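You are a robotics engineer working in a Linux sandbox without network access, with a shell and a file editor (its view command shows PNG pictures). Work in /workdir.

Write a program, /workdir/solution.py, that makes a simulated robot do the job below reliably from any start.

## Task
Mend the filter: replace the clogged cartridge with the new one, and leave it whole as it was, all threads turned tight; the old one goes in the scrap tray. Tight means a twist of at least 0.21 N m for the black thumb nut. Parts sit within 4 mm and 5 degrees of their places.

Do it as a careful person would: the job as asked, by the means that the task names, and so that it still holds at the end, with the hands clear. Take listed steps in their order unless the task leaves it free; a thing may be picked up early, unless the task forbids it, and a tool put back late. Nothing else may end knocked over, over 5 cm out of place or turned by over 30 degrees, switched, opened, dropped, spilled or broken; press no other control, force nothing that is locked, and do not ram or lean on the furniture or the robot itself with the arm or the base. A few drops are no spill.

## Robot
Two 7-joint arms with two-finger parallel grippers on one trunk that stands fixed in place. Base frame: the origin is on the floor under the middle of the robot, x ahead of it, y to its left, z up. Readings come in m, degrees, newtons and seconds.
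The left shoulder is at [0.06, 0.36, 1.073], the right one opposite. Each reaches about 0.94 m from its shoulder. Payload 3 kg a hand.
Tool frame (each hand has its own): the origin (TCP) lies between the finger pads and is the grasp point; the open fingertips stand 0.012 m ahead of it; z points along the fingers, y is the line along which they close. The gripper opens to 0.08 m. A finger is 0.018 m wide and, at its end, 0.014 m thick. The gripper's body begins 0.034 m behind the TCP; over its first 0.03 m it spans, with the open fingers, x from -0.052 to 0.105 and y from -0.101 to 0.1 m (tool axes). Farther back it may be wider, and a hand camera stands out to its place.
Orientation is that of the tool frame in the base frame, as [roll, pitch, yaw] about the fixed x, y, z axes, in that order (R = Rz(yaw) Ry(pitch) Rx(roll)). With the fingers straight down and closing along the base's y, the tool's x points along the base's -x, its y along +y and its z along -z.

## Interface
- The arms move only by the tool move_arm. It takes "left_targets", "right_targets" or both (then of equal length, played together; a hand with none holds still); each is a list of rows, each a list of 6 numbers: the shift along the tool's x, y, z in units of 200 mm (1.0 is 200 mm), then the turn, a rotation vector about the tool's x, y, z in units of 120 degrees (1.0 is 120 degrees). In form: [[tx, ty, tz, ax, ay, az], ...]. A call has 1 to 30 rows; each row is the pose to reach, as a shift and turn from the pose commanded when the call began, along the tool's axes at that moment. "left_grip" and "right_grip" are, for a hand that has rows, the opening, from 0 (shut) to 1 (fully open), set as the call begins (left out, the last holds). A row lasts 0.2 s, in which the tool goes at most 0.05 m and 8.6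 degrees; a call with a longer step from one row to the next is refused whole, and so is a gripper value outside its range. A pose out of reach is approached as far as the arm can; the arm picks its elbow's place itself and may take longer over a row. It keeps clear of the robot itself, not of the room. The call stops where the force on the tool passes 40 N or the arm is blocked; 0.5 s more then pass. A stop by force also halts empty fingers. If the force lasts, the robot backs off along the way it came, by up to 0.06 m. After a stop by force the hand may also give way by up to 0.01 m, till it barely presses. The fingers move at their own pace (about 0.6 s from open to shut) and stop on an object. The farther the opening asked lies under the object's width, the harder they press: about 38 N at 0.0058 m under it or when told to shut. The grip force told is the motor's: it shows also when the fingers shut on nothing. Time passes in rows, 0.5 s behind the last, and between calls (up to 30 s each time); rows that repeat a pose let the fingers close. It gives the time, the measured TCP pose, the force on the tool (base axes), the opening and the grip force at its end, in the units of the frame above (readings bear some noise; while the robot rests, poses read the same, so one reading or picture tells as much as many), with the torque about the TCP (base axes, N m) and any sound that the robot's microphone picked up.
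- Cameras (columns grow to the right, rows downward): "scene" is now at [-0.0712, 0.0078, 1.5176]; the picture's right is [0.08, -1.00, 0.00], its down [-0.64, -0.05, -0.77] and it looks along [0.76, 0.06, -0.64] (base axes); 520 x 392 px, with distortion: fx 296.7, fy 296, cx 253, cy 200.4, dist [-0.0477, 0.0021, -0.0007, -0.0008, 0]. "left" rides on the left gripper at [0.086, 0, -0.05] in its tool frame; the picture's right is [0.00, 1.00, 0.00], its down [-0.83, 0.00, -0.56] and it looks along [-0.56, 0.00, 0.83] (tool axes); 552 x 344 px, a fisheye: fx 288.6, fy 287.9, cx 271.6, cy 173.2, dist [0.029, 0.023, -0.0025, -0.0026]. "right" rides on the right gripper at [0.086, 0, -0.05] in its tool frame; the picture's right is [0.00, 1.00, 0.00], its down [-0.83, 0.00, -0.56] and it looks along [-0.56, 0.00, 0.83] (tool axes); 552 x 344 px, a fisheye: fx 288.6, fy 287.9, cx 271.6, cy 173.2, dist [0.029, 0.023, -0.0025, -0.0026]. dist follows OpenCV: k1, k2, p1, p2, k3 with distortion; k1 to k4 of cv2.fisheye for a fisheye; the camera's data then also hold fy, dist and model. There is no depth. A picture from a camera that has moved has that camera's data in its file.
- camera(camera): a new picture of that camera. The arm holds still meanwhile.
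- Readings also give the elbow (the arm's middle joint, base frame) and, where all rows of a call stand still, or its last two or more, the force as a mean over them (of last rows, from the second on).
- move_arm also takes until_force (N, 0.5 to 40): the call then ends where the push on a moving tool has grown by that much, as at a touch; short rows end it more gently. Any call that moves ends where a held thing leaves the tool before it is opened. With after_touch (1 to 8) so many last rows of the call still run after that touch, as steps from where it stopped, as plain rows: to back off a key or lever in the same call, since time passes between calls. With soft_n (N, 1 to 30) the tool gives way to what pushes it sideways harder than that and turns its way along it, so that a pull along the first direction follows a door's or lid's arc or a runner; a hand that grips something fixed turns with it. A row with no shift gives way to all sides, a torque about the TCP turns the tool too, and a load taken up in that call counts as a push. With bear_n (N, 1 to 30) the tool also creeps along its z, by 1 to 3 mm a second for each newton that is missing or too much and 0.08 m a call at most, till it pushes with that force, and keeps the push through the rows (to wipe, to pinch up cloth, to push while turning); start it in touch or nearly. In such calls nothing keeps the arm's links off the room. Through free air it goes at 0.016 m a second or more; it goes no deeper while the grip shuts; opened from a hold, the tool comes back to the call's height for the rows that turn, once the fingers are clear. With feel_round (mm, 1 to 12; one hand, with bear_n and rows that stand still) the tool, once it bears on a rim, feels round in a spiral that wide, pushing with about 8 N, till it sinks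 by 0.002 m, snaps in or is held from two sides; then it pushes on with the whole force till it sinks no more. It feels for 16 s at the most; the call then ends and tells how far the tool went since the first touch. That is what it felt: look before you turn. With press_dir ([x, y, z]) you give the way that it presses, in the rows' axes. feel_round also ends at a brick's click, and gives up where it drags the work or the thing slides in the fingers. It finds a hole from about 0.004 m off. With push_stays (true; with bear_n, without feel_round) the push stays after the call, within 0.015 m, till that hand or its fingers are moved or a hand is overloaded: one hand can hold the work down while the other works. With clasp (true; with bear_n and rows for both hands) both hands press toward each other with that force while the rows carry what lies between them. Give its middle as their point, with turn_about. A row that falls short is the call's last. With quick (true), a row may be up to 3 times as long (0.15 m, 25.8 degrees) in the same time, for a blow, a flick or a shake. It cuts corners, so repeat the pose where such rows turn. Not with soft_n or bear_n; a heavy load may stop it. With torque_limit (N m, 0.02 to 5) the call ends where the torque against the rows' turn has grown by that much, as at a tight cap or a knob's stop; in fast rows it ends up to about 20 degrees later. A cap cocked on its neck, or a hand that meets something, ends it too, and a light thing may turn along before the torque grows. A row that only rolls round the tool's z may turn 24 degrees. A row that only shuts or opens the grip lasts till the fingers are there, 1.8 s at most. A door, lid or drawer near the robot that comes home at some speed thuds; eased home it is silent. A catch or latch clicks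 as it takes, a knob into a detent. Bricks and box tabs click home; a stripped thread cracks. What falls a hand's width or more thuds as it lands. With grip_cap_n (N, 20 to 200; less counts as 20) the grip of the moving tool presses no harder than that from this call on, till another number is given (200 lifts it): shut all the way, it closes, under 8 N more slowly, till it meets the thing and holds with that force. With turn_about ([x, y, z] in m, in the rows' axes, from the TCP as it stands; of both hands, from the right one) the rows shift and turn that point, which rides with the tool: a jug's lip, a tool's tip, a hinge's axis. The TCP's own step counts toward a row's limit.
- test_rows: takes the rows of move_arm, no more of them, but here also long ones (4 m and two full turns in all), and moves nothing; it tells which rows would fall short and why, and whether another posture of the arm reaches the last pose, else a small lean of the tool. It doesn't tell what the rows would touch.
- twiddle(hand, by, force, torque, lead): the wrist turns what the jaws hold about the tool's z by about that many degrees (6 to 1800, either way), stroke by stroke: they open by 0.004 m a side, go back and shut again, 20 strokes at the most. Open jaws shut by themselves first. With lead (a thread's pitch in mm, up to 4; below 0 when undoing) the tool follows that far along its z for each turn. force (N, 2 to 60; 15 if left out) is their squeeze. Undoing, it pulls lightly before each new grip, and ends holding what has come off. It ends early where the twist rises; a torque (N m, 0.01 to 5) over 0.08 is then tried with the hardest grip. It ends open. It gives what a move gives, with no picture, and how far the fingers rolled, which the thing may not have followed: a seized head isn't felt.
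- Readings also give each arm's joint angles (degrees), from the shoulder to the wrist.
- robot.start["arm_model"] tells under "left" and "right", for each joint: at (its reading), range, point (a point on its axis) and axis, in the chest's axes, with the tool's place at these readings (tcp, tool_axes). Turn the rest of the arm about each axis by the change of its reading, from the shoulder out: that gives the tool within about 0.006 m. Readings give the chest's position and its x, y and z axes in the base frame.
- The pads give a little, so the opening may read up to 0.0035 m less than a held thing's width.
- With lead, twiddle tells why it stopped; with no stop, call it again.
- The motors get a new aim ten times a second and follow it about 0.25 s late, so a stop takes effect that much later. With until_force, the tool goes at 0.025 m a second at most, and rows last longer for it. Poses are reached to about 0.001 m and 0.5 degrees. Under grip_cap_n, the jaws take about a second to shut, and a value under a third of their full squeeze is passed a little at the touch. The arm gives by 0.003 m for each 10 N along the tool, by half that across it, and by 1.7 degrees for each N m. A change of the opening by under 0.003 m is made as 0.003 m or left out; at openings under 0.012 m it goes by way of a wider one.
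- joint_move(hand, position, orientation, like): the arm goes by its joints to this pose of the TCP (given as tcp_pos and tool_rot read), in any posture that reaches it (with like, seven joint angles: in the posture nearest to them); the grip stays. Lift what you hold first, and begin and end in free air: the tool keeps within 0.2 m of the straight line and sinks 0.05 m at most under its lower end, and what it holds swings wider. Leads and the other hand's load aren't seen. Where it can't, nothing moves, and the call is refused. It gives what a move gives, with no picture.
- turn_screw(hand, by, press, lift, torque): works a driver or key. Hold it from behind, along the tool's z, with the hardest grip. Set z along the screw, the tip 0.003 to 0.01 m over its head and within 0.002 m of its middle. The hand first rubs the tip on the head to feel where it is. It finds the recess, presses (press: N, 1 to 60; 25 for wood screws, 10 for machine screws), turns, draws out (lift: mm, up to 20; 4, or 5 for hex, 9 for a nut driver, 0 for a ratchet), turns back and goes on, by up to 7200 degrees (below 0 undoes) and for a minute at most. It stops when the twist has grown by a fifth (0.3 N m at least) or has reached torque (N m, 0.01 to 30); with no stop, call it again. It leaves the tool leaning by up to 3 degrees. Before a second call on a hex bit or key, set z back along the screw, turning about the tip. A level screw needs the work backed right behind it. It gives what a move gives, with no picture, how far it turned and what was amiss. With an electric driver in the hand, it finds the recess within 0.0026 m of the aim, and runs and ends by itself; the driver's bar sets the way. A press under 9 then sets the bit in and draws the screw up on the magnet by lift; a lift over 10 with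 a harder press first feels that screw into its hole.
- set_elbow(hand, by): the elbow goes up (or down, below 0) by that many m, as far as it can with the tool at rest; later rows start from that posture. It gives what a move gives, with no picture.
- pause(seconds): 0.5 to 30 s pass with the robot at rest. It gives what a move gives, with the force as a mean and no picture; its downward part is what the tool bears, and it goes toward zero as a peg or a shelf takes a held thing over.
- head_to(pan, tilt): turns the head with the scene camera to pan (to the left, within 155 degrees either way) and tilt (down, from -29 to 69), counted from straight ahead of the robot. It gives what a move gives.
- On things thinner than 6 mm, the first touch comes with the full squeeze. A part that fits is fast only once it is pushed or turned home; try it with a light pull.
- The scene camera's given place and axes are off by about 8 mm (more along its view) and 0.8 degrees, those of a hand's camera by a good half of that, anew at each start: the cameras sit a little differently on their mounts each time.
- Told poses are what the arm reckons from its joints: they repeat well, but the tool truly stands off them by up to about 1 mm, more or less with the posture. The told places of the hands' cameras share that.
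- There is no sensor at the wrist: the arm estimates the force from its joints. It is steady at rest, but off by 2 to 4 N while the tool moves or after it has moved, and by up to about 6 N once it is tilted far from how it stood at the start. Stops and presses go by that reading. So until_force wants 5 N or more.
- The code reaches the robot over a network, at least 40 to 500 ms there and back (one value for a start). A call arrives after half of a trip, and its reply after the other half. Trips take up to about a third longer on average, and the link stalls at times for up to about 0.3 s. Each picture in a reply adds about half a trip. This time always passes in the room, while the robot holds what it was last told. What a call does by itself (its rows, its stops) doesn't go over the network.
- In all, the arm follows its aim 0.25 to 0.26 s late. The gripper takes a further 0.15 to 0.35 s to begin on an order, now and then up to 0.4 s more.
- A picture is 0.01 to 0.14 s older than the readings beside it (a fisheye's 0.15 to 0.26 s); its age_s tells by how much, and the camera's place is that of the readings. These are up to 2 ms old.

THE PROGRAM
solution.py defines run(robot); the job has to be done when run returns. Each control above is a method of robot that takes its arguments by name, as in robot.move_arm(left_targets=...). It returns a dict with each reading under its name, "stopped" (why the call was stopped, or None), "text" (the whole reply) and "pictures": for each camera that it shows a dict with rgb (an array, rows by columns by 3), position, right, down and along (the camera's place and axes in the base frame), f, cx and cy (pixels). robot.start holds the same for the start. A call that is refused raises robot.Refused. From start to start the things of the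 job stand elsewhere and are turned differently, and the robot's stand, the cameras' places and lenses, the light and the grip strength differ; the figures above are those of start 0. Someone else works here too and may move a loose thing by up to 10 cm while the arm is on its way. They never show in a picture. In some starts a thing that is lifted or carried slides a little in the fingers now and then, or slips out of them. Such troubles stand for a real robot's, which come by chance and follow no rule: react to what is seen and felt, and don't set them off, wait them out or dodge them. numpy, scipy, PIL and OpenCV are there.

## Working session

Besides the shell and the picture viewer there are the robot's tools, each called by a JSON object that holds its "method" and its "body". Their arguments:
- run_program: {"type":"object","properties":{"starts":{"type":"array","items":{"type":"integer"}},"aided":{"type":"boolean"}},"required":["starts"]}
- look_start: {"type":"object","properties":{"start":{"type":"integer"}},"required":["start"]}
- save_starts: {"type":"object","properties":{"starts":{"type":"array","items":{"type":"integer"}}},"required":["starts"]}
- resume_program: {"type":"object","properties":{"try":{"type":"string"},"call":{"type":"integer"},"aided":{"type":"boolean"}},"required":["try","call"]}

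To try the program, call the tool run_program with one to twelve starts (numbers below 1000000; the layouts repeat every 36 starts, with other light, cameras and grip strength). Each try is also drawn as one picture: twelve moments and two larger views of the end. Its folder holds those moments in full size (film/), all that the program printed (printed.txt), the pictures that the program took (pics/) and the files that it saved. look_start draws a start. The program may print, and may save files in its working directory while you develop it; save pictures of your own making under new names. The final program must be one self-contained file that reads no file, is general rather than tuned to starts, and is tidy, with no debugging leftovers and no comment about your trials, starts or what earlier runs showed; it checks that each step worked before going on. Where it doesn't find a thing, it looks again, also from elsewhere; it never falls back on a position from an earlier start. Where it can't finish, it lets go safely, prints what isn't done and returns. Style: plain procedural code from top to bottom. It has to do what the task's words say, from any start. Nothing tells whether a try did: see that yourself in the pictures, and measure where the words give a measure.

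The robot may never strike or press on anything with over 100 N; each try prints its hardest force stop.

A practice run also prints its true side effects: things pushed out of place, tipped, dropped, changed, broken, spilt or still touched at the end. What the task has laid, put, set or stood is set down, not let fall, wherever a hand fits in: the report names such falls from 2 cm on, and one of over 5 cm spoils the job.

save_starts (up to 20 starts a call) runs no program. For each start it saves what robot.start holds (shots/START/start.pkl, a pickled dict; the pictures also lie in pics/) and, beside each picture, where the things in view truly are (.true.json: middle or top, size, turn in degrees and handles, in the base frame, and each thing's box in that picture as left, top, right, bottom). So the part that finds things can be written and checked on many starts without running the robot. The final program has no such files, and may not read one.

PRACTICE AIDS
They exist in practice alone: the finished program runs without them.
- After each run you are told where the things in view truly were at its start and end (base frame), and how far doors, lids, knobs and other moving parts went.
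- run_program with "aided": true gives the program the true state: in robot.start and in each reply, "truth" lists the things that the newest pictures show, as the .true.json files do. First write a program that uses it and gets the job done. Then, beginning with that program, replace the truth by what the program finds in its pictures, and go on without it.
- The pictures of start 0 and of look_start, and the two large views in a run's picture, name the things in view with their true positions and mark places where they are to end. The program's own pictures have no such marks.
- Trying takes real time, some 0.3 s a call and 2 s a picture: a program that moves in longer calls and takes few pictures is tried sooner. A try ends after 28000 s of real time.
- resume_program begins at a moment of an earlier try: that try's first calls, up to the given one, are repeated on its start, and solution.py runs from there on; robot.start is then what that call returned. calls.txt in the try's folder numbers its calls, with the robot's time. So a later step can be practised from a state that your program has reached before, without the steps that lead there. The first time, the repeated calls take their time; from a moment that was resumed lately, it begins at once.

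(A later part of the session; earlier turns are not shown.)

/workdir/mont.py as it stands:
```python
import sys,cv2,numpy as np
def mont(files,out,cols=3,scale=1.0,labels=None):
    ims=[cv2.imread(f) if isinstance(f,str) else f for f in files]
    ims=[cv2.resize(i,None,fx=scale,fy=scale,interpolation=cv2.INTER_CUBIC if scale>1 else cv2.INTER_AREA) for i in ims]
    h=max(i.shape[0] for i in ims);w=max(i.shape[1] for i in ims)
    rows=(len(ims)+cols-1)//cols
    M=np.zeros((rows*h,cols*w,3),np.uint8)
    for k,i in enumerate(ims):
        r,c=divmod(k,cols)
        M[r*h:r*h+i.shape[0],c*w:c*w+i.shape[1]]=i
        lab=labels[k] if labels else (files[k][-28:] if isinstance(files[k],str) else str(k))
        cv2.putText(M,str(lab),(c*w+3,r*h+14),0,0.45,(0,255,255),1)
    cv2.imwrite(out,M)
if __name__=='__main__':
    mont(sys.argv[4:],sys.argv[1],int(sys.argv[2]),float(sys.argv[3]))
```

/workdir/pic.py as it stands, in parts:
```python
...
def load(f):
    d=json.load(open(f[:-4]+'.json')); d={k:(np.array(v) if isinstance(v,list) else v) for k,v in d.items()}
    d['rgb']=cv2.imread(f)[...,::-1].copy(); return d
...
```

```bash
cd /workdir; sed -n 330,640p dev/main.py
```

```text
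    skip |= {"tray"} if apart(top, place("tray")) < 0.04 else set()
    turns = np.arange(-54, 55, 6)
    headings = SIDE[hand] * (2 * turns - 110) if upright else bearing(hand, top) + turns
    lean = 0 if upright else THINGS[name]["lean"]
    hands = [hand_points(grasp_point(name, top, heading), heading, lean, opening_for(name)) for heading in headings]
    gaps = np.array([clearance(points, skip) for points in hands])
    best = np.argmax(np.minimum(gaps, 0.025) - 6e-6 * turns**2)
    return np.array([headings[best], lean]), gaps[best], hands[best]


def parking_place(hand, name, upright):
    """A free place near the filter, away from the edges and from where the hands are still to go."""
    thing, base = THINGS[name], place("base")
    errands = [(side, "new cartridge", level(base, TABLE + 0.076)) for side in SIDE]
    errands.append(("left", "clogged cartridge", place("tray") + 0.03 * UP))
    if "new cartridge" not in (name, *state["stack"]):
        errands.append((state["hand"]["new cartridge"], "new cartridge", place("new cartridge")))
    reserved = np.vstack([approach(*errand)[2] for errand in errands])
    spots = grid(base, TABLE + thing["height"], 0.45, 0.015).reshape(-1, 3)
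    reach = apart(spots, state["shoulder"][hand])
    spots = spots[(inland(spots) > thing["radius"] + 0.022) & (room(spots) > thing["radius"] + 0.02)
                  & (reach > 0.47) & (reach < (0.74 if upright else 0.82))]
    leftward = (spots - base) @ direction(state["facing"] + 90)
    crossing = np.maximum(0, 0.04 + thing["side"] * leftward)
    costs = apart(spots, base) + 3 * np.maximum(0, 0.075 - inland(spots)) + 2 * crossing
    chosen, least = None, np.inf
    for cost, top in zip(np.sort(costs), spots[np.argsort(costs)]):
        gap = min(np.maximum(apart(reserved, top) - thing["radius"], reserved[:, 2] - top[2]).min(),
                  clearance(part_points(name, top), {name}) - 0.005)
        if gap > 0.005 and cost + 15 * max(0, 0.022 - gap) < least:
            angles, hand_gap, _ = approach(hand, name, top)
            gap = min(gap, hand_gap, approach(hand, name, top, upright)[1])
            cost += 15 * max(0, 0.022 - gap) + 4e-5 * (angles[0] - bearing(hand, top)) ** 2
            if gap > 0.005 and cost < least:
                chosen, least = top, cost
    if chosen is None:
        raise Stuck(f"there is no free place for the {name}")
    return chosen


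# ---------------------------------------------------------------- moving

def act(control, **arguments):
    """Calls a control of the robot, keeps its readings and notices when the carried part is gone."""
    reading = state["reading"] = getattr(state["robot"], control)(**arguments)
    if state["held"]:
        hand, name, _ = state["held"]
        if reading[hand + "_finger_gap"] < 2 * THINGS[name]["radius"] - 0.006 or "left the" in str(reading["stopped"]):
            raise Slipped
    return reading["stopped"]


def look(hand):
    act("pause", seconds=0.5)
    return developed(state["robot"].camera(camera=hand)["pictures"][hand], hand)


def tcp(hand):
    return np.array(state["reading"][hand + "_tcp_pos"])


def tool_axes(hand):
    return Rotation.from_euler("xyz", state["reading"][hand + "_tool_rot"], degrees=True).as_matrix()


def stance(hand):
    """The hand's heading and lean. Upright, the heading counts on past a half turn, as the wrist does."""
    axes = tool_axes(hand)
    heading, lean = np.degrees([np.arctan2(axes[0, 1], -axes[1, 1]), np.arctan2(axes[2, 0], -axes[2, 2])])
    if lean < 15:
        heading += 360 * round((SIDE[hand] * (-150 - state["reading"][hand + "_joint angles"][6]) - heading) / 360)
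    return np.array([heading, lean])


def move(hand, goal, angles=None, step=0.045, **options):
    """Moves the tool in a straight line, easing in and out. Tells why it was stopped, if it was."""
    start, axes, first = tcp(hand), tool_axes(hand), stance(hand)
    turn = np.zeros(2) if angles is None else angles - first
    count = 1 + int(1.5 * max(np.linalg.norm(goal - start) / step, np.linalg.norm(turn) / 8))
    if count > 28:
        return (move(hand, (start + goal) / 2, first + turn / 2, step, **options)
                or move(hand, goal, first + turn, step, **options))
    rows = []
    for time in np.arange(1, count + 1) / count:
        share = time * time * (3 - 2 * time)
        twist = Rotation.from_matrix(axes.T @ attitude(*(first + share * turn))).as_rotvec(degrees=True)
        rows.append([*((goal - start) @ axes * share / 0.2).tolist(), *(twist / 120).tolist()])
    return act("move_arm", **{hand + "_targets": rows}, **options)


def settle(hand, goal, angles):
    """Corrects the tool's pose unless it is close already or bears on something. Tells whether it is near."""
    for _ in range(2):
        close = np.linalg.norm(tcp(hand) - goal) < 0.0006 and np.abs(stance(hand) - angles).max() < 0.45
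        if not close and np.linalg.norm(state["reading"][hand + "_contact_force"]) < 8:
            move(hand, goal, angles, 0.02)
    return np.linalg.norm(tcp(hand) - goal) < 0.004 and np.abs(stance(hand) - angles).max() < 2


def set_jaws(hand, opening):
    act("move_arm", **{hand + "_targets": [[0.0] * 6], hand + "_grip": opening / 0.08})


def rise(hand, z, step=0.03):
    if tcp(hand)[2] < z - 0.002:
        move(hand, level(tcp(hand), z), None, step)


def held_top():
    hand, _, offset = state["held"]
    return tcp(hand) + tool_axes(hand) @ offset


def swept_clearance(hand, route):
    """The least clearance of the hand and what it carries along a list of (point, angles)."""
    gaps = []
    carried = state["held"] if state["held"] and state["held"][0] == hand else None
    for (start, first), (goal, last) in zip(route, route[1:]):
        count = 2 + int(max(np.linalg.norm(goal - start) / 0.012, np.linalg.norm(last - first) / 6))
        for share in np.linspace(0, 1, count):
            point, angles = start + share * (goal - start), first + share * (last - first)
            points = hand_points(point, *angles, state["reading"][hand + "_finger_gap"])
            if carried:
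                points = np.vstack([points, part_points(carried[1], point + attitude(*angles) @ carried[2])])
            gaps.append(clearance(points, {carried[1]} if carried else set()))
    return min(gaps)


def travel(hand, goal, heading, lean=LEAN):
    """Goes to a point in free air, straight, or else over the low things and round the tall ones."""
    if state["away"] == OTHER[hand]:
        rest(OTHER[hand])
    state["away"] = hand
    start, end = (tcp(hand), stance(hand)), (goal, np.array([heading, lean]))
    needed = min(0.014, swept_clearance(hand, [start, start]), swept_clearance(hand, [end, end])) - 0.002
    low = max(start[0][2], goal[2])
    routes = [[start, end]]
    for back in (0, 0.05, 0.1):
        for z in np.arange(low, max(low, TABLE + 0.28) + 0.001, 0.02):
            over = [(level(point, z), angles) for point, angles in (start, end)]
            detour = [(point - back * direction(state["facing"]), angles) for point, angles in over if back]
            routes.append([start, over[0], *detour, over[1], end])
    route = next((route for route in routes if swept_clearance(hand, route) > needed), routes[-1])
    for point, angles in route[1:]:
        if np.linalg.norm(point - tcp(hand)) > 0.002 or np.abs(angles - stance(hand)).max() > 1:
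            if move(hand, point, angles) and move(hand, point, angles, until_force=12):
                raise Stuck(f"something is in the {hand} hand's way")


def home(hand):
    return level(state["shoulder"][hand] + 0.44 * direction(0), TABLE + 0.26)


def rest(hand):
    state["away"] = None
    travel(hand, home(hand), 0)
    state["away"] = None


# ---------------------------------------------------------------- finding things

def search(name, span=0.45):
    """Looks for a loose thing from several places along the table's front. Tells whether it was found."""
    along, ahead = direction(state["facing"] + 90), direction(state["facing"])
    for shift, height in ((0, 0.22), (0.12, 0.26), (-0.12, 0.26), (0.3, 0.26), (-0.3, 0.26)):
        side = np.clip(state["place"][name] @ along + shift, place("base") @ along - 0.36, state["end"])
        point = level(side * along + (state["front"] - 0.01) * ahead, TABLE + height)
        hand = nearer_hand(point)
        if state["held"] and state["held"][0] == hand:
            continue
        travel(hand, point, bearing(hand, point))
        found = spot(look(hand), name, span)
        if found is not None:
            state["place"][name] = found
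            return True
    return False


def calibrate(hand):
    """Works out how the hand's camera sits from several views of the filter, and gives those views."""
    heading = approach(hand, "housing", place("housing"))[0][0]
    views, sightings = [], []
    for back, height, turn in ((0.09, 0.24, 0), (0.03, 0.21, 32), (0, 0.25, 0), (0.03, 0.21, -32)):
        travel(hand, level(place("base") - back * direction(heading + turn), TABLE + height), heading + turn)
        view = look(hand)
        views.append(view)
        base = fit(view, "base", place("base"), 0.008)[0] if sightings else spot(view, "base", 0.15)
        lid = None if base is None else fit(view, "housing", level(base, place("housing")[2]))[0]
        if lid is not None:
            sightings += [(view, (top - view["eye"]) @ view["axes"], top[2]) for top in (base, lid)]
            state["place"]["base"] = base

    def misses(values):
        errors = [values[:3] / 2.5, values[3:6] / 5]
        for view, ray, z in sightings:
            camera = mounted(view, values[:6] / 1000)
            ray = camera["axes"] @ ray
            point = camera["eye"] + ray * (z - camera["eye"][2]) / ray[2]
            errors.append((1000 * (point - place("base"))[:2] - values[6:]) / 0.3)
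        return np.concatenate(errors)

    values = least_squares(misses, np.zeros(8), loss="soft_l1", f_scale=2).x
    if len(sightings) < 6 or np.abs(misses(values)).max() > 8:
        return []
    state["mount"][hand] = values[:6] / 1000
    state["place"]["base"] = place("base") + np.append(values[6:], 0) / 1000
    return views


def spot_filter(views):
    """Where a blue lid stands over a bright foot in the views taken together, or None."""
    feet, lids = (grid((0.7, 0), TABLE + z, 0.6, CELL) for z in (THINGS["base"]["height"], 0.134))
    score = 0
    for view in views:
        blue = tinted(sample(view, lids), "blue")
        lid = ring(blue, 0.016, 0.026, CELL) * (1 - ring(blue, 0.036, 0.046, CELL))
        score = score + likeness(view, "base", feet, CELL) * cv2.dilate(lid, np.ones((5, 5)))
    base, value = peak(score, feet)
    return base if value > 0.6 else None


def survey():
    """Draws both hands back and leans them, then finds the filter, the table, the tray and the new cartridge."""
    views = [developed(state["robot"].start["pictures"][camera], camera) for camera in ("scene", "left", "right")]
    for hand in SIDE:
        move(hand, tcp(hand) - max(0, tcp(hand)[0] - home(hand)[0]) * direction(0))
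        move(hand, home(hand), np.array([0, LEAN]))
        views.append(look(hand))
    base = spot_filter(views)
    for turn in (35, -25):
        if base is None:
            for hand in SIDE:
                move(hand, home(hand) + 0.06 * UP, np.array([SIDE[hand] * turn, LEAN]))
                views.append(look(hand))
            base = spot_filter(views)
    if base is None:
        raise Stuck("the filter is not to be seen")
    state["place"] = dict.fromkeys(["base", "tray", *state["stack"]], base)
    views = views[1:]
    chart(views)
    for hand in sorted(SIDE, key=lambda hand: hand == nearer_hand(base)):
        views += calibrate(hand) or (search("base") and calibrate(hand)) or []
        if not state["mount"][hand].any():
            raise Stuck(f"the {hand} hand's camera does not make out the filter")
    views = [mounted(view, state["mount"][view["camera"]]) for view in views]
    chart(views)
    for name in ("tray", "new cartridge"):
        state["place"][name] = place("base")
        sightings = [top for top in (spot(view, name, 0.55) for view in views[2:]) if top is not None]
        if len(sightings) > 1:
            state["place"][name] = min(sightings, key=lambda top: apart(sightings, top).sum())
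        elif not search(name, 0.6):
            raise Stuck(f"the {name} is not to be seen")
    chart(views)


# ---------------------------------------------------------------- handling parts

def let_go(hand, name):
    """Opens the fingers and lifts them clear of the part, and of the rod if it is near."""
    state["held"] = None
    set_jaws(hand, opening_for(name))
    rise(hand, max(tcp(hand)[2] + 0.045, ROD_TIP + 0.03 if apart(tcp(hand), place("base")) < 0.06 else 0))


def take(name, hand):
    """Grips a part where it stands, on the rod or on the table, and tells whether it holds it."""
    on_rod = name in state["stack"]
    target = "base" if on_rod else name
    top = place(name)
    angles = approach(hand, name, top)[0]
    set_jaws(hand, opening_for(name))
    travel(hand, level(grasp_point(name, top, angles[0]), (ROD_TIP if on_rod else top[2]) + 0.035), *angles)
    seen = spot(look(hand), target, 0.03)
    if seen is None:
        if not search(target):
            raise Stuck(f"the {target} is not to be seen standing on the table")
        return False
    state["place"][target] = seen
    if apart(seen, top) > 0.01:
        return False
    top = place(name)
    goal = grasp_point(name, top, angles[0])
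    move(hand, level(goal, tcp(hand)[2]), angles)
    ready = not move(hand, goal, angles, until_force=14) and settle(hand, goal, angles)
    if ready:
        view = look(hand)
        seen, state["radius"] = fit(view, name, top, 0.003)
        if on_rod and name != "housing":
            seen = fit(view, "base", place("base"), 0.003)[0]
        ready = seen is not None and apart(seen, top) < 0.003 or on_rod
    if ready:
        set_jaws(hand, 0)
        if abs(state["reading"][hand + "_finger_gap"] - 2 * THINGS[name]["radius"]) < 0.004:
            state["held"] = hand, name, (top - tcp(hand)) @ tool_axes(hand)
            return True
    let_go(hand, name)
    return False


def lift():
    """Lifts the held part off the table, or off the rod."""
    hand, name, _ = state["held"]
    floor = ROD_TIP if name in state["stack"] else TABLE
    rise(hand, tcp(hand)[2] + floor + 0.015 + THINGS[name]["height"] - held_top()[2], 0.012)
    if held_top()[2] - THINGS[name]["height"] < floor + 0.004:
        raise Stuck(f"the {name} does not come free")
    if name in state["stack"]:
        state["stack"].remove(name)
```

```bash
cd /workdir; sed -n 640,910p dev/main.py
```

```text
def set_down(top, upright=False):
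    """Stands the held part at a place. Tells whether it came to rest there and was let go."""
    hand, name, offset = state["held"]
    angles = approach(hand, name, top, upright)[0]
    goal = top - attitude(*angles) @ offset
    travel(hand, goal + 0.015 * UP, *angles)
    for _ in range(3):
        if not move(hand, goal - 0.0015 * UP, angles, until_force=9) or tcp(hand)[2] < goal[2] + 0.001:
            break
    if tcp(hand)[2] > goal[2] + 0.009:
        rise(hand, tcp(hand)[2] + 0.02)
        return False
    state["place"][name] = level(held_top(), top[2])
    let_go(hand, name)
    return True


def park():
    hand, name, _ = state["held"]
    upright = stance(hand)[1] < 25
    for _ in range(3):
        top = parking_place(hand, name, upright)
        if set_down(top, upright):
            return True
        state["room"][0] = np.minimum(state["room"][0], apart(grid(state["corner"] + 0.6, 0, 0.6, CELL), top))
    raise Stuck(f"the {name} cannot be set down")


def discard():
    """Stands the held cartridge in the tray, and looks whether it is in there."""
    hand, name, _ = state["held"]
    heading = approach(hand, name, place("tray") + 0.03 * UP)[0][0]
    for _ in range(3):
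        travel(hand, level(place("tray") - 0.085 * direction(heading), TABLE + 0.14), heading)
        tray = spot(look(hand), "tray", 0.15)
        if tray is not None:
            state["place"]["tray"] = tray
        if tray is not None and set_down(level(tray, TABLE + 0.004 + THINGS[name]["height"])):
            return in_tray(name, hand)
    park()
    search("tray")
    return False


def in_tray(name, hand):
    heading = bearing(hand, place(name))
    travel(hand, level(place(name) - 0.06 * direction(heading), TABLE + 0.18), heading)
    view = look(hand)
    for thing in ("tray", name):
        seen = spot(view, thing, 0.15)
        if seen is None and not search(thing):
            raise Stuck(f"the {thing} is not to be seen")
        if seen is not None:
            state["place"][thing] = seen
    return apart(place(name), place("tray")) < 0.035


def aim_at_rod(angles):
    """Brings the held part's bore just over the rod, going by one picture that shows both."""
    hand, name, _ = state["held"]
    thing = THINGS[name]
    z = ROD_TIP + 0.012 + thing["height"]
    for back in np.array([0, 0.03, 0.06]) + (0.095 if name == "housing" else 0.045):
        top = level(place("base") - back * direction(angles[0]), z)
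        travel(hand, top - attitude(*angles) @ state["held"][2], *angles)
        view = look(hand)
        top, radius = fit(view, name, held_top(), 0.005)
        if top is not None:
            top = view["eye"] + (top - view["eye"]) * state["radius"] / radius
            state["held"] = hand, name, (top - tcp(hand)) @ tool_axes(hand)
        hidden = project(view, held_top() + (thing["radius"] + 0.001) * AROUND)
        cv2.fillPoly(view["image"], [hidden.round().astype(np.int32)], (np.nan,) * 3)
        base = fit(view, "base", place("base"))[0]
        if base is None:
            base = spot(view, "base", 0.15)
        if base is not None:
            moved, state["place"]["base"] = apart(base, place("base")), base
            if moved < 0.01:
                goal = level(base, z) - attitude(*angles) @ state["held"][2]
                move(hand, goal, angles, 0.02)
                move(hand, goal - 0.007 * UP, angles)
                return settle(hand, goal - 0.007 * UP, angles)
    return False


def thread_on():
    """Lowers the held part over the rod, feeling for it where it catches. Tells whether it sits at its place."""
    hand, name, _ = state["held"]
    thing = THINGS[name]
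    seat = (THREAD_START if name == "thumb nut" else TABLE + thing["seat"]) + thing["height"]
    angles = approach(hand, name, level(place("base"), seat))[0]
    if aim_at_rod(angles):
        goal = level(place("base"), seat - 0.0015) - attitude(*angles) @ state["held"][2]
        for attempt in range(6):
            move(hand, goal, angles, until_force=7 if attempt == 0 else 10)
            if held_top()[2] < seat + 0.002 + 0.0006 * attempt:
                released = held_top()
                state["stack"].append(name)
                let_go(hand, name)
                base = spot(look(hand), "base", 0.03)
                if base is not None and apart(base, released) < 0.005:
                    state["place"]["base"] = base
                    return True
                state["stack"].remove(name)
                state["place"][name] = released
                search("base")
                return False
            if attempt % 2 == 1:
                act("move_arm", **{hand + "_targets": [[0.0] * 6] * 3}, bear_n=7, feel_round=4,
                    press_dir=(-UP @ tool_axes(hand)).tolist())
                goal = level(tcp(hand), goal[2])
        rise(hand, tcp(hand)[2] + ROD_TIP + 0.015 + thing["height"] - held_top()[2], 0.012)
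    park()
    search("base")
    return False


def recover():
    """Frees the hand after a slip and finds out where the part has gone."""
    hand, name, _ = state["held"]
    top = held_top()
    print(f"The {name} slipped out of the fingers.")
    let_go(hand, name)
    over_rod = apart(top, place("base")) < 0.008
    if name in state["stack"]:
        state["stack"].remove(name)
    state["place"][name] = level(top, TABLE + THINGS[name]["height"])
    if (over_rod and top[2] - THINGS[name]["height"] < ROD_TIP - 0.004) or not search(name):
        if not over_rod:
            raise Stuck(f"the {name} is not to be seen standing on the table")
        state["stack"].append(name)


def carry(name, deliver):
    """Takes a part and delivers it, beginning anew when it has been moved, has slipped or does not go in."""
    for _ in range(8):
        loose = name not in state["stack"]
        if loose and apart(place(name), state["shoulder"][state["hand"][name]]) > 0.88:
            state["hand"][name] = nearer_hand(place(name))
        hand = state["hand"][name]
        try:
            if take(name, hand):
                if deliver is thread_on and not loose:
                    let_go(hand, name)
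                    return
                lift()
                if deliver():
                    return
        except Slipped:
            recover()
    raise Stuck(f"the {name} could not be brought to its place")


# ---------------------------------------------------------------- the thumb nut

def reach_nut(hand, top):
    """Brings the upright, open hand round the nut. Two views from opposite sides give the rod's axis."""
    for _ in range(5):
        if stance(hand)[1] > 15:
            rest(hand)
            act("joint_move", hand=hand, position=home(hand).tolist(), orientation=[180, 0, 180],
                like=[5, -10, 5, 120, 0, 70, 15])
        set_jaws(hand, opening_for("thumb nut"))
        seen = []
        for heading in SIDE[hand] * np.array([-200, -20]):
            travel(hand, level(place("base"), ROD_TIP + 0.045), heading, 0)
            seen.append(spot(look(hand), "base", 0.03))
        if seen[0] is None or seen[1] is None:
            search("base")
            continue
        state["place"]["base"] = np.mean(seen, axis=0)
        if apart(*seen) < 0.006:
            goal, angles = level(place("base"), top - 0.003), np.array([SIDE[hand] * -90, 0])
            move(hand, level(goal, tcp(hand)[2]), angles)
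            if not move(hand, goal, angles, until_force=12) and settle(hand, goal, angles):
                view = look(hand)
                fit(view, "housing", place("housing"), 0.003), fit(view, "base", place("base"), 0.003)
                return
            rise(hand, ROD_TIP + 0.045)
    raise Stuck("the hand does not get round the thumb nut")


def unscrew(hand):
    name = "thumb nut"
    reach_nut(hand, place(name)[2])
    for _ in range(8):
        stopped = act("twiddle", hand=hand, by=-900, force=25, torque=0.7, lead=-PITCH)
        if "come off" in str(stopped):
            break
    else:
        raise Stuck("the thumb nut does not come off")
    set_jaws(hand, 0)
    state["held"] = hand, name, 0.003 * UP @ tool_axes(hand)
    try:
        lift()
        park()
    except Slipped:
        recover()
        if name in state["stack"]:
            unscrew(hand)


def tighten(hand):
    """Screws the nut down till the twist stops it twice running. Tells whether it went all the way down."""
    lowest = place("thumb nut")[2] - 0.004
    reach_nut(hand, THREAD_START + THINGS["thumb nut"]["height"])
    stops = 0
    for _ in range(10):
        rise(hand, lowest)
        stopped = act("twiddle", hand=hand, by=60 if stops else 720, force=20, torque=TIGHT, lead=PITCH)
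        stops = stops + 1 if "torque" in str(stopped) else 0
        if stops == 2:
            break
    down = tcp(hand)[2] < lowest + 0.0035
    let_go(hand, "thumb nut")
    return stops == 2 and down


def give_up():
    """Stands a part that is still held on the table, if that can be done."""
    try:
        if state["held"]:
            park()
    except (Stuck, Slipped, state["robot"].Refused):
        if state["held"]:
            hand, name, _ = state["held"]
            state["held"] = None
            move(hand, level(tcp(hand), TABLE + 0.015), until_force=8)
            let_go(hand, name)


def run(robot):
    state.clear()
    state.update(robot=robot, reading=robot.start, held=None, away=None,
                 mount={camera: np.zeros(6) for camera in ("scene", "left", "right")},
                 shoulder={hand: np.array(robot.start["arm_model"][hand]["point"][0]) for hand in SIDE},
                 stack=["clogged cartridge", "carbon block", "sealing disc", "housing", "thumb nut"])
    try:
        survey()
        turner = nearer_hand(place("base"))
        state["hand"] = {"thumb nut": turner, "housing": "right", "new cartridge": "right",
                         "sealing disc": "left", "carbon block": "left", "clogged cartridge": "left"}
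        unscrew(turner)
        carry("housing", park)
        carry("sealing disc", park)
        carry("carbon block", park)
        carry("clogged cartridge", discard)
        carry("new cartridge", thread_on)
        carry("carbon block", thread_on)
        carry("sealing disc", thread_on)
        for attempt in range(2):
            if attempt:
                unscrew(turner)
                carry("housing", park)
            carry("housing", thread_on)
            carry("thumb nut", thread_on)
            if tighten(turner):
                break
        else:
            raise Stuck("the thumb nut does not turn down tight on the housing")
        print("The filter is mended.")
    except (Stuck, robot.Refused) as reason:
        print(f"The filter is not mended: {reason}. On the rod: {', '.join(state['stack']) or 'nothing'}.")
        give_up()
    if state["away"]:
        rise(state["away"], TABLE + 0.26)
```

```bash
cd /workdir; cat dev/kin.py; cat dev/logger.py; cat dev/plantest.py; cat mk.sh; cat summ.py; cat lg.py; cat pic.py; cat dev/replay.py; ls runs; nproc; free -g
```

```text
import sys; sys.path.insert(0,'dev'); sys.path.insert(0,'.')
import pickle,re,glob,numpy as np
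from scipy.spatial.transform import Rotation as R
from main import attitude
st=pickle.load(open('shots/0/start.pkl','rb')); AM=st['arm_model']; CH=np.array(st['chest position'])
LIM=np.array(AM['left']['range'])
def rot(a,t):
    K=np.array([[0,-a[2],a[1]],[a[2],0,-a[0]],[-a[1],a[0],0]]); return np.eye(3)+np.sin(t)*K+(1-np.cos(t))*K@K
def fk(h,q):
    m=AM[h]; Rm=np.eye(3); t=np.zeros(3); P=[];A=[]
    for i in range(7):
        a=np.array(m['axis'][i]); a/=np.linalg.norm(a); p=np.array(m['point'][i])
        P.append(Rm@p+t+CH); A.append(Rm@a)
        r=rot(a,np.radians(q[i]-m['at'][i])); t=Rm@(p-r@p)+t; Rm=Rm@r
    return Rm@np.array(m['tcp'])+t+CH, Rm@np.array(m['tool_axes']).T, np.array(P),np.array(A)
def err(h,q,p,M):
    x,Rm,P,A=fk(h,q); J=np.vstack([np.cross(A,x-P).T,A.T])
    return np.r_[p-x,R.from_matrix(M@Rm.T).as_rotvec()],J
def step(h,q,p,M,k=0,q0=None,W=np.ones(7),it=4,lam=1e-4):
    q=np.array(q,float)
    for i in range(it):
        e,J=err(h,q,p,M); Jw=J*W; Ji=W[:,None]*(Jw.T@np.linalg.inv(Jw@Jw.T+lam*np.eye(6)))
        d=Ji@e
        if k and i==0: d+=(np.eye(7)-np.linalg.pinv(J)@J)@(k*np.radians(q0-q))
        q=np.clip(q+np.degrees(d),LIM[:,0],LIM[:,1])
    return q
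def cart(h,q,p0,a0,p1,a1,n,**k):
    out=[]
    for t in np.arange(1,n+1)/n:
        s=t*t*(3-2*t); q=step(h,q,p0+s*(p1-p0),attitude(*(a0+s*(a1-a0))),**k); out.append(q)
    return out
def nearest(h,like,p,M):
    q=np.array(like,float)
    for i in range(60): q=step(h,q,p,M,k=0.3 if i<50 else 0,q0=np.array(like,float),it=1,lam=1e-2 if i<10 else 1e-4)
    return q
def moves(run):
    last={}
    for l in open(f'runs/{run}/log.txt'):
        m=re.match(r' *#(\d+) (\w+) ([LR]) (.*?) t=\d+ \[(.*?)\] h(\S+) l(\S+) .* J (\[.*?\])(.*)',l)
        if not m: continue
        h={'L':'left','R':'right'}[m[3]]; cur=(np.array(m[5].split(),float),np.array([float(m[6]),float(m[7])]),np.array(eval(m[8]),float))
        r=re.search(r'rows=(\d+)',m[4])
        if h in last and m[2]=='mv' and int(r[1])>2 and not m[9].strip() and abs(cur[1][0]-last[h][1][0])<150: yield h,last[h],cur,int(r[1]),m[1]
        last[h]=cur
if __name__=='__main__':
    np.set_printoptions(precision=1,suppress=True,linewidth=200)
    D=[d for r in ('010_start24','010_start35','010_start13','010_start0') for d in moves(r)][::3]
    print(len(D))
    mid=LIM.mean(1)
    for name,kw in (('minnorm',{}),('mid.01',dict(k=.01,q0=mid)),('mid.03',dict(k=.03,q0=mid)),('home.02',dict(k=.02,q0=np.array([10,-10,5,115,0,75,15.]))),('w',dict(W=np.array([.5,.5,.5,.5,1,1,1]))),('w2',dict(W=np.array([1,1,1,1,.5,.5,.5])))):
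        E=[np.abs(cart(h,a[2],a[0],a[1],b[0],b[1],2*n,**kw)[-1]-b[2]).max() for h,a,b,n,c in D]
        print(name,np.percentile(E,[25,50,75,90,100]))


# ================================================================ development logger (not part of the final program)
import time as _time, traceback as _tb
_run = run
_L = {"f": None, "depth": 0, "n": 0, "truth": {}}
_NAMES = {"base": "water filter base", "tray": "scrap tray", "housing": "clear filter housing", "thumb nut": "black thumb nut",
          "carbon block": "black carbon block", "sealing disc": "blue sealing disc"}


def _log(*a):
    _L["f"].write(" " * _L["depth"] + " ".join(str(x) for x in a) + "\n"); _L["f"].flush()


def _fmt(v):
        return "view" if "rgb" in v else "{..}"
    if isinstance(v, np.ndarray):
        return "[" + " ".join("%.4f" % x for x in v.ravel()[:6]) + "]"
    if isinstance(v, (tuple, list)):
        return "(" + ",".join(_fmt(x) for x in v[:4]) + ")"
    if isinstance(v, float):
        return "%.3f" % v
    return getattr(v, "__name__", str(v))


def _true(name):
    for k, t in _L["truth"].items():
        if k == _NAMES.get(name, name) or k.endswith(name.split()[-1]) and name not in ("new cartridge", "clogged cartridge"):
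            return np.array(t.get("centre", t.get("top")))


class _Robot:
    def __init__(self, robot):
        self._r, self.start, self.Refused = robot, robot.start, robot.Refused

    def __getattr__(self, name):
        def call(**k):
            _L["n"] += 1
            short = {a: (len(v) if a.endswith("targets") else _fmt(v)) for a, v in k.items()}
            try:
                r = getattr(self._r, name)(**k)
            except Exception as e:
                _log("#%d REFUSED" % _L["n"], name, short, e)
                raise
            if r.get("truth"):
                t = r["truth"]
                t = t["things"] if isinstance(t, dict) else t
                _L["truth"] = {x["name"]: x for x in t}
            hand = k.get("hand") or ("left" if "left_targets" in k else "right" if "right_targets" in k else None)
            if name == "camera":
                _log("#%d cam" % _L["n"], k["camera"], "t=%.0f" % r.get("time", 0))
            elif hand:
                keep, state["reading"] = state["reading"], r
                a = stance(hand); state["reading"] = keep
                opts = " ".join("%s=%s" % (x, y) for x, y in short.items() if x != "hand").replace(hand + "_targets=", "rows=").replace(hand + "_", "")
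                _log("#%d" % _L["n"], name.replace("move_arm", "mv"), hand[0].upper(), opts, "t=%.0f" % r["time"], _fmt(np.array(r[hand + "_tcp_pos"])),
                     "h%.1f l%.1f" % tuple(a), "gap%.1f" % (1000 * r[hand + "_finger_gap"]), "F", np.round(r[hand + "_contact_force"]).astype(int).tolist(),
                     "J", np.round(r[hand + "_joint angles"]).astype(int).tolist(), ("STOP:" + str(r["stopped"])[:110]) if r["stopped"] else "",
                     *[ln[:200] for ln in r["text"].split("\n") if any(w in ln.lower() for w in ("sound", "thud", "crack", "felt", "rolled", "short", "click"))])
            return r
        return call


def _wrap(name):
    f = globals()[name]

    def g(*a, **k):
        quiet = name in ("spot", "fit", "parking_place")
        if name == "fit" and _L.get("in_spot"):
            return f(*a, **k)
        if not quiet:
            _log(">", name, *[_fmt(x) for x in a])
        _L["depth"] += 1
        _L["in_spot"] = name == "spot"
        t0 = _time.process_time()
        try:
            r = f(*a, **k)
        except Exception as e:
            _L["depth"] -= 1
            _log("!", name, repr(e))
            raise
        _L["in_spot"] = False
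        _L["depth"] -= 1
        if quiet:
            top = r[0] if name == "fit" else r
            true = _true(a[1]) if name != "parking_place" else None
            err = "" if top is None or true is None else "err(%.1f %.1f)" % tuple(1000 * (top - true)[:2])
            _log("=", name, a[1], _fmt(top), "r%.2f" % (1000 * r[1]) if name == "fit" and top is not None else "", err)
        elif name in ("calibrate", "chart"):
            _log("<", name, {h: np.round(1000 * m, 1).tolist() for h, m in state["mount"].items() if m.any()}, _fmt(state["place"]["base"]),
                 state["facing"], "%.3f %.3f" % (state["front"], state["end"]))
        elif r is not None:
            _log("<", name, _fmt(r))
        return r
    g.__name__ = name
    globals()[name] = g


for _n in ("spot fit parking_place chart search calibrate survey take lift set_down park discard in_tray aim_at_rod thread_on recover carry "
           "reach_nut unscrew tighten give_up rest regrip stand_up free_base").split():
    if _n in globals():
        _wrap(_n)


POST = True


def _post():
    hand = state["away"]
    move(hand, level(tcp(hand), 0.999))
    set_jaws(hand, 0)
    for sign, n in ((1, 7),):
        for k in range(n):
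            act("move_arm", **{hand + "_targets": [[0, 0, 0, 0, 0, sign * 1.0 / 120]] * 3})
            act("pause", seconds=0.5)
            tq = state["reading"][hand + "_ft_torque"]
            state["robot"].camera(camera=hand)
            _log("POST", sign, k, tq, "h%.1f" % stance(hand)[0], [(n, t["yaw"]) for n, t in _L["truth"].items() if "nut" in n or "base" in n])
    let_go(hand, "thumb nut")


def run(robot):
    _L["f"] = open("log.txt", "w")
    try:
        _run(_Robot(robot))
        if POST and robot.start.get("truth") and "thumb nut" in state["stack"] and "new cartridge" in state["stack"]:
            _post()
    except Exception:
        _log(_tb.format_exc())
        print(_tb.format_exc()[-600:])
    _log("END t=%.0f" % state["reading"]["time"])
import sys,glob,pickle,time; sys.path.insert(0,'dev'); sys.path.insert(0,'.')
from main import *
from summ import truth
from mont import mont
np.set_printoptions(precision=3,suppress=True,linewidth=200)
ims=[]
for s in map(int,sys.argv[1:]) if len(sys.argv)>1 else range(36):
    T=truth(s); T.setdefault('scrap tray',{'centre':T['filter scrap']['top']}); F=np.array(T['clear filter housing']['centre'])
    st=pickle.load(open(f'shots/{s}/start.pkl','rb')); P=st['pictures']
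    state.clear(); state.update(reading=st,held=None,away=None,mount={c:np.zeros(6) for c in P},shoulder={h:np.array(st['arm_model'][h]['point'][0]) for h in SIDE},stack=["clogged cartridge", "carbon block", "sealing disc", "housing", "thumb nut"])
    V=[developed(P[c],c) for c in ('left','right','scene')]
    t0=time.time()
    b=spot_filter(V); b=level(F,b[2])
    state['place']=dict.fromkeys(['base','tray',*state['stack']],b)
    chart(V[:2]); X,Y=direction(state['facing']),direction(state['facing']+90)
    rel=lambda p:(int((p-F)@X*1000),int((p-F)@Y*1000))
    o=[s,state['facing'],int((state['front']-F@X)*1000),int((state['end']-F@Y)*1000)]
    for n,tn in (('tray','scrap tray'),('new cartridge','new cartridge')):
        state['place'][n]=b
        S=[spot(v,n,0.55) for v in V[:2]]
        o+=[n[:3],[None if p is None else int(apart(p,T[tn]['centre'])*1000) for p in S]]
        state['place'][n]=level(T[tn]['centre'],TABLE+THINGS[n]['height'])
    chart(V[:2])
    H=[]; state["hand"] = {"thumb nut": nearer_hand(b), "housing": "right", "new cartridge": "right","sealing disc": "left", "carbon block": "left", "clogged cartridge": "left"}
    for n,h,l in (('thumb nut',nearer_hand(b),0),('housing','right',LEAN),('sealing disc','left',LEAN),('carbon block','left',LEAN)):
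        try: p=parking_place(h,n,l==0)
        except Stuck: p=level(F+[0.3,0,0],.9); o+=["FAIL"]
        state['stack'].remove(n); state['place'][n]=p
        a=approach(h,n,p); H.append(a[2]); o+=[n[-3:],rel(p),int(a[0][0]-bearing(h,p)),int(a[1]*1000)]
    for n,h,p in (('clogged cartridge','left',place('clogged cartridge')),('clogged cartridge','left',place('tray')+.03*UP),('new cartridge','right',place('new cartridge')),('clogged cartridge','right',place('clogged cartridge'))):
        a=approach(h,n,p); H.append(a[2]); o+=['|',int(a[0][0]-bearing(h,p)),int(a[1]*1000)]
    print(*o,round(time.time()-t0,1))
    G=grid(F,.85,.42,.002); i=np.nan_to_num(sample(V[1],G)).clip(0,255).astype(np.uint8)[...,::-1].copy(); i[room(G)==0]//=3; i[room(G+[0,0,.1])==0,1]=0; i[abs(inland(G))<.001]=(0,255,0)
    px=lambda p:(int((p[1]-G[0,0,1])/.002),int((p[0]-G[0,0,0])/.002))
    for n in state['place']: cv2.circle(i,px(place(n)),int(THINGS[n]['radius']/.002),(255,255,0),1)
    for p in H[6]: cv2.circle(i,px(p),0,(0,255,255),1)
    for p in H[1]: cv2.circle(i,px(p),0,(255,0,255),1)
    ims.append(i[::-1,::-1][60:340].copy())
if len(sys.argv)>1: mont(ims,'m1.png',4,labels=sys.argv[1:])
#!/bin/bash
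cd /workdir; cat dev/main.py dev/logger.py > solution.py; python3 -c "import ast;ast.parse(open('solution.py').read())" && python3 -m pyflakes dev/main.py 2>/dev/null; wc -l dev/main.py
import json,pickle,numpy as np
def truth(s):
    T={}
    for c in ['scene','left','right']:
        for t in json.load(open(f'shots/{s}/pics/000_{c}.true.json'))['things']:
            T.setdefault(t['name'],t)
    return T
if __name__=='__main__':
  names=set()
  for s in range(36):
    T=truth(s); names|=set(T)
    g=lambda n:(T[n].get('centre',T[n].get('top')) if n in T else None)
    f=np.array(g('black thumb nut') or g('clear filter housing'));yaw=T['filter scrap']['yaw'] if 'filter scrap' in T else T['clear filter housing']['yaw']
    a=np.radians(yaw+90);R=np.array([[np.cos(a),np.sin(a)],[-np.sin(a),np.cos(a)]])
    rel=lambda n:None if g(n) is None else (R@(np.array(g(n))-f)[:2]).round(3).tolist()
    print(s,f[:2],yaw,'new',g('new cartridge'),rel('new cartridge'),'tray',rel('filter scrap'),'leaf',rel('water filter leaflet'),'bot',rel('water bottle with pump'))
  print(names)
  for s in range(36):
    for n,t in truth(s).items():
        if 'size' not in t: print(s,t)
import sys,re
# usage: lg.py run [mode] [from] [to] ; mode s = steps only (with times), f = full
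f=sys.argv[1]; mode=sys.argv[2] if len(sys.argv)>2 else 's'
lo=int(sys.argv[3]) if len(sys.argv)>3 else 0; hi=int(sys.argv[4]) if len(sys.argv)>4 else 1e9
n=0;t=0
for l in open(f'runs/{f}/log.txt'):
    l=l.rstrip(); m=re.match(r' *#(\d+)',l)
    if m:
        n=int(m[1]); k=re.search(r' t=(\d+)',l)
        if k and ' cam ' not in l: t=int(k[1])
    if not lo<=n<=hi: continue
    l=re.sub(r'stopped in row (\d+) \(\w+ hand\): ',r'r\1 ',l).replace('the force on the tool changed by as much as was asked','force').replace('; the commanded pose is now the m','').replace('clogged cartridge','old').replace('new cartridge','new').replace('carbon ','').replace('sealing ','').replace('thumb ','').replace('until_force','uf').replace(', ',',')
    l=re.sub(r'; the comm.*','',l)
    if mode=='f':
        if ' cam ' in l: print(re.sub(r' t=\d+','',l),end=' '); continue
        print(l[:230])
    elif mode=='n':
        if ' cam ' in l: print(re.sub(r' t=\d+','',l),end=' '); continue
        print(re.sub(r' J \[.*?\]','',l)[:200])
    elif not m and not re.match(r' *(= |> rest|< |> lift)',l): print(l[:150],f'#{n} t{t}')
    elif mode=='v' and not m and re.match(r' *(= |< )',l): print(l[:150])
    elif m and ('STOP' in l and mode=='v' or 'REFUSED' in l): print(re.sub(r' J \[.*?\]','',l)[:200])
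import sys,glob,re,json,cv2,numpy as np
from mont import mont
def pics(run):
    calls=[int(m[1]) for l in open(f'runs/{run}/log.txt') if (m:=re.match(r' *#(\d+) cam',l))]
    files=[f for f in sorted(glob.glob(f'runs/{run}/pics/*.png'),key=lambda f:int(f.split('/')[-1].split('_')[0])) if '/000_' not in f]
    return dict(zip(calls,files))
def load(f):
    d=json.load(open(f[:-4]+'.json')); d={k:(np.array(v) if isinstance(v,list) else v) for k,v in d.items()}
    d['rgb']=cv2.imread(f)[...,::-1].copy(); return d
if __name__=='__main__':
    # pic.py cols scale run:call ...
    F=[];L=[]
    for a in sys.argv[3:]:
        if ':' in a: run,a=a.split(':')
        F.append(pics(run)[int(a)]); L.append(f'{run}#{a}')
    mont(F,'m1.png',int(sys.argv[1]),float(sys.argv[2]),L)
import sys; sys.path.insert(0,'dev'); sys.path.insert(0,'.')
from main import *
from pic import *
from summ import truth
import pickle
np.set_printoptions(precision=3,suppress=True,linewidth=200)
def survey_views(run):
    """state as after the survey of that run; returns views (start left/right/scene first)"""
    s=int(run.split('start')[1]); T=truth(s%36); T.setdefault('scrap tray',{'centre':T['filter scrap']['top']}); F=np.array(T['clear filter housing']['centre'])
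    st=pickle.load(open(f'shots/{s%36}/start.pkl','rb'))
    state.clear(); state.update(reading=st,held=None,away=None,mount={c:np.zeros(6) for c in ('left','right','scene')},shoulder={h:np.array(st['arm_model'][h]['point'][0])+st['chest position'] for h in SIDE},stack=["clogged cartridge", "carbon block", "sealing disc", "housing", "thumb nut"])
    P=pics(run); cams=[]
    for l in open(f'runs/{run}/log.txt'):
        if m:=re.match(r" *< calibrate (\{.*\})",l): state['mount'].update({k:np.array(v)/1000 for k,v in eval(m[1]).items()})
        if m:=re.match(r' *#(\d+) cam (\w+)',l): cams.append((int(m[1]),m[2]))
        if l.startswith('> unscrew'): break
    V=[developed(load(f'runs/{run}/pics/000_{c}.png'),c) for c in ('scene','left','right')]+[developed(load(P[c]),h) for c,h in cams]
    state['place']=dict.fromkeys(['base',*state['stack']],level(F,.8675))
    for n,tn in (('tray','scrap tray'),('new cartridge','new cartridge')): state['place'][n]=level(T[tn]['centre'],TABLE+THINGS[n]['height'])
    return V,F,T
def draw(view,F,pts=()):
    G=grid(F,.85,.6,.003); i=np.nan_to_num(sample(view,G)).clip(0,255).astype(np.uint8)[...,::-1].copy(); i[room(G)==0]//=3; i[room(G+[0,0,.1])==0,1]=0; i[abs(inland(G))<.0015]=(0,255,0)
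    px=lambda p:(int((p[1]-G[0,0,1])/.003),int((p[0]-G[0,0,0])/.003))
    for n in state['place']: cv2.circle(i,px(place(n)),int(THINGS[n]['radius']/.003),(255,255,0),1)
    a=44 if abs(state['facing'])>20 else 0
    cv2.circle(i,px(F+.12*direction(a)-.47*direction(a+90)),45,(0,255,255),1)
    for p in pts: cv2.circle(i,px(p),0,(255,0,255),1)
    return i[::-1,::-1][70:290,70:].copy()
if __name__=='__main__':
    ims=[]
    for run in sys.argv[1:]:
        V,F,T=survey_views(run); chart(V[1:]); ims.append(draw(V[4],F))
    mont(ims,'m1.png',4,labels=sys.argv[1:])
003_start2
004_start1
005_start1
006_start1
007_start2
007_start7
007_start9
008_start0
008_start10
008_start11
008_start12
008_start14
008_start16
008_start17
008_start3
008_start4
008_start5
008_start6
008_start8
009_start0
009_start1
009_start13
009_start5
010_start0
010_start13
010_start19
010_start21
010_start24
010_start26
010_start28
010_start35
2
               total        used        free      shared  buff/cache   available
Mem:               3           0           3           0           0           3
Swap:              0           0           0
```

```bash
cd /workdir; ls shots/18 shots/18/pics; python3 -c "
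import json
t=json.load(open('shots/18/pics/000_scene.true.json'))
print(json.dumps(t,indent=0)[:5000])
"
```

```text
shots/18:
pics
start.pkl

shots/18/pics:
000_left.json
000_left.png
000_left.true.json
000_right.json
000_right.png
000_right.true.json
000_scene.json
000_scene.png
000_scene.true.json
{
"time_s": 0.0,
"things": [
{
"name": "new cartridge",
"centre": [
0.87,
-0.316,
0.876
],
"size": [
0.042,
0.04,
0.052
],
"yaw": 158.0,
"tilt": 0,
"foot_top_z": [
0.85,
0.902
],
"box": [
362,
190,
377,
207
]
},
{
"name": "black carbon block",
"centre": [
0.716,
-0.05,
0.946
],
"size": [
0.042,
0.04,
0.04
],
"yaw": -90.0,
"tilt": 0,
"foot_top_z": [
0.926,
0.966
],
"box": [
295,
198,
309,
211
]
},
{
"name": "blue sealing disc",
"centre": [
0.716,
-0.05,
0.972
],
"size": [
0.042,
0.04,
0.012
],
"yaw": -90.0,
"tilt": 0,
"foot_top_z": [
0.966,
0.978
]
},
{
"name": "clear filter housing",
"centre": [
0.716,
-0.05,
0.929
],
"size": [
0.058,
0.057,
0.11
],
"yaw": -90.0,
"tilt": 0,
"foot_top_z": [
0.874,
0.984
],
"box": [
291,
188,
311,
224
]
},
{
"name": "black thumb nut",
"centre": [
0.716,
-0.05,
0.993
],
"size": [
0.032,
0.032,
0.018
],
"yaw": -90.0,
"tilt": 0,
"foot_top_z": [
0.984,
1.002
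],
"box": [
298,
185,
309,
194
]
},
{
"name": "clogged cartridge",
"centre": [
0.716,
-0.05,
0.9
],
"size": [
0.042,
0.04,
0.052
],
"yaw": -90.0,
"tilt": 0,
"foot_top_z": [
0.874,
0.926
],
"box": [
294,
208,
307,
223
]
},
{
"name": "filter scrap",
"top": [
0.751,
0.165,
0.854
],
"size": [
0.104,
0.084
],
"yaw": -90.0
},
{
"name": "scrap tray",
"centre": [
0.751,
0.165,
0.863
],
"size": [
0.11,
0.09,
0.026
],
"yaw": -90.0,
"tilt": 0,
"foot_top_z": [
0.85,
0.876
],
"box": [
223,
200,
257,
222
]
},
{
"name": "water bottle with pump",
"centre": [
0.798,
-0.52,
1.09
],
"size": [
0.27,
0.347,
0.48
],
"yaw": -90.0,
"tilt": 0,
"foot_top_z": [
0.85,
1.33
],
"box": [
388,
91,
521,
237
]
}
]
}
```

```bash
cd /workdir; python3 summ.py | head -37 | cut -c1-170; python3 -c "
from mont import mont
mont(['shots/18/pics/000_scene.png','shots/18/pics/000_right.png','shots/13/pics/000_scene.png','shots/0/pics/000_scene.png'],'m1.png',2,1.3,['18','18r','13','0'])"
```

```text
0 [ 0.754 -0.024] -45.0 new [0.807, -0.16, 0.876] [-0.059, -0.134] tray [0.035, 0.215] leaf None bot None
1 [ 0.716 -0.05 ] -90.0 new [0.774, -0.188, 0.876] [0.058, -0.138] tray [0.035, 0.215] leaf None bot [0.082, -0.47]
2 [ 0.766 -0.05 ] -90.0 new [0.665, -0.222, 0.876] [-0.101, -0.172] tray [0.035, 0.215] leaf [0.191, -0.034] bot [0.082, -0.47]
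3 [0.716 0.   ] -90.0 new [0.74, -0.146, 0.876] [0.024, -0.146] tray [0.035, 0.215] leaf None bot None
4 [ 0.716 -0.05 ] -90.0 new [0.639, -0.256, 0.876] [-0.077, -0.206] tray [0.035, 0.215] leaf None bot [0.082, -0.47]
5 [0.716 0.05 ] -90.0 new [0.72, -0.171, 0.876] [0.004, -0.221] tray [0.035, 0.215] leaf None bot None
6 [0.766 0.05 ] -90.0 new [0.688, -0.082, 0.876] [-0.078, -0.132] tray [0.035, 0.215] leaf None bot None
7 [ 0.716 -0.05 ] -90.0 new [0.658, -0.199, 0.876] [-0.058, -0.149] tray [0.035, 0.215] leaf None bot [0.082, -0.47]
8 [ 0.716 -0.05 ] -90.0 new [0.66, -0.197, 0.876] [-0.056, -0.147] tray [0.035, 0.215] leaf None bot None
9 [0.766 0.1  ] -90.0 new [0.672, -0.042, 0.876] [-0.094, -0.142] tray [0.035, 0.215] leaf None bot [0.082, -0.47]
10 [ 0.716 -0.05 ] -90.0 new [0.76, -0.213, 0.876] [0.044, -0.163] tray [0.035, 0.215] leaf None bot None
11 [0.716 0.1  ] -90.0 new [0.665, -0.085, 0.876] [-0.051, -0.185] tray [0.035, 0.215] leaf None bot [0.082, -0.47]
12 [ 0.716 -0.05 ] -90.0 new [0.717, -0.172, 0.876] [0.001, -0.122] tray [0.035, 0.215] leaf [0.197, -0.029] bot [0.082, -0.47]
13 [0.716 0.1  ] -90.0 new [0.795, -0.185, 0.876] [0.079, -0.285] tray [0.035, 0.215] leaf None bot [0.082, -0.47]
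14 [0.766 0.05 ] -90.0 new [0.8, -0.192, 0.876] [0.034, -0.242] tray [0.035, 0.215] leaf None bot [0.082, -0.47]
15 [0.766 0.05 ] -90.0 new [0.83, -0.215, 0.876] [0.064, -0.265] tray [0.035, 0.215] leaf None bot None
16 [ 0.716 -0.05 ] -90.0 new [0.652, -0.186, 0.876] [-0.064, -0.136] tray [0.035, 0.215] leaf None bot None
17 [ 0.716 -0.05 ] -90.0 new [0.654, -0.213, 0.876] [-0.062, -0.163] tray [0.035, 0.215] leaf None bot [0.082, -0.47]
18 [ 0.716 -0.05 ] -90.0 new [0.87, -0.316, 0.876] [0.154, -0.266] tray [0.035, 0.215] leaf None bot [0.082, -0.47]
19 [0.716 0.   ] -90.0 new [0.747, -0.201, 0.876] [0.031, -0.201] tray [0.035, 0.215] leaf None bot [0.082, -0.47]
20 [0.766 0.05 ] -90.0 new [0.696, -0.103, 0.876] [-0.07, -0.153] tray [0.035, 0.215] leaf None bot None
21 [ 0.716 -0.05 ] -90.0 new [0.679, -0.188, 0.876] [-0.037, -0.138] tray [0.035, 0.215] leaf None bot None
22 [0.766 0.1  ] -90.0 new [0.673, -0.048, 0.876] [-0.093, -0.148] tray [0.035, 0.215] leaf None bot [0.082, -0.47]
23 [ 0.716 -0.05 ] -90.0 new [0.699, -0.238, 0.876] [-0.017, -0.188] tray [0.035, 0.215] leaf None bot [0.082, -0.47]
24 [0.766 0.1  ] -90.0 new [0.804, -0.06, 0.876] [0.038, -0.16] tray [0.035, 0.215] leaf None bot [0.082, -0.47]
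25 [0.716 0.1  ] -90.0 new [0.767, -0.049, 0.876] [0.051, -0.149] tray [0.035, 0.215] leaf [0.206, -0.043] bot [0.082, -0.47]
26 [ 0.716 -0.05 ] -90.0 new [0.753, -0.19, 0.876] [0.037, -0.14] tray [0.035, 0.215] leaf None bot [0.082, -0.47]
27 [0.716 0.05 ] -90.0 new [0.645, -0.073, 0.876] [-0.071, -0.123] tray [0.035, 0.215] leaf None bot [0.082, -0.47]
28 [0.716 0.05 ] -90.0 new [0.782, -0.143, 0.876] [0.066, -0.193] tray [0.035, 0.215] leaf None bot None
29 [0.766 0.05 ] -90.0 new [0.743, -0.077, 0.876] [-0.023, -0.127] tray [0.035, 0.215] leaf None bot None
30 [ 0.716 -0.05 ] -90.0 new [0.754, -0.178, 0.876] [0.038, -0.128] tray [0.035, 0.215] leaf None bot None
31 [0.766 0.05 ] -90.0 new [0.821, -0.136, 0.876] [0.055, -0.186] tray [0.035, 0.215] leaf None bot [0.082, -0.47]
32 [0.716 0.05 ] -90.0 new [0.715, -0.147, 0.876] [-0.001, -0.197] tray [0.035, 0.215] leaf None bot [0.082, -0.47]
33 [0.716 0.05 ] -90.0 new [0.66, -0.13, 0.876] [-0.056, -0.18] tray [0.035, 0.215] leaf None bot None
34 [ 0.716 -0.05 ] -90.0 new [0.638, -0.241, 0.876] [-0.078, -0.191] tray [0.035, 0.215] leaf None bot [0.082, -0.47]
35 [0.716 0.1  ] -90.0 new [0.728, -0.078, 0.876] [0.012, -0.178] tray [0.035, 0.215] leaf None bot [0.082, -0.47]
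{'water filter base', 'black carbon block', 'water bottle pump', 'clogged cartridge', 'water bottle with pump', 'black thumb nut', 'water filter leaflet', 'clear filter h
```

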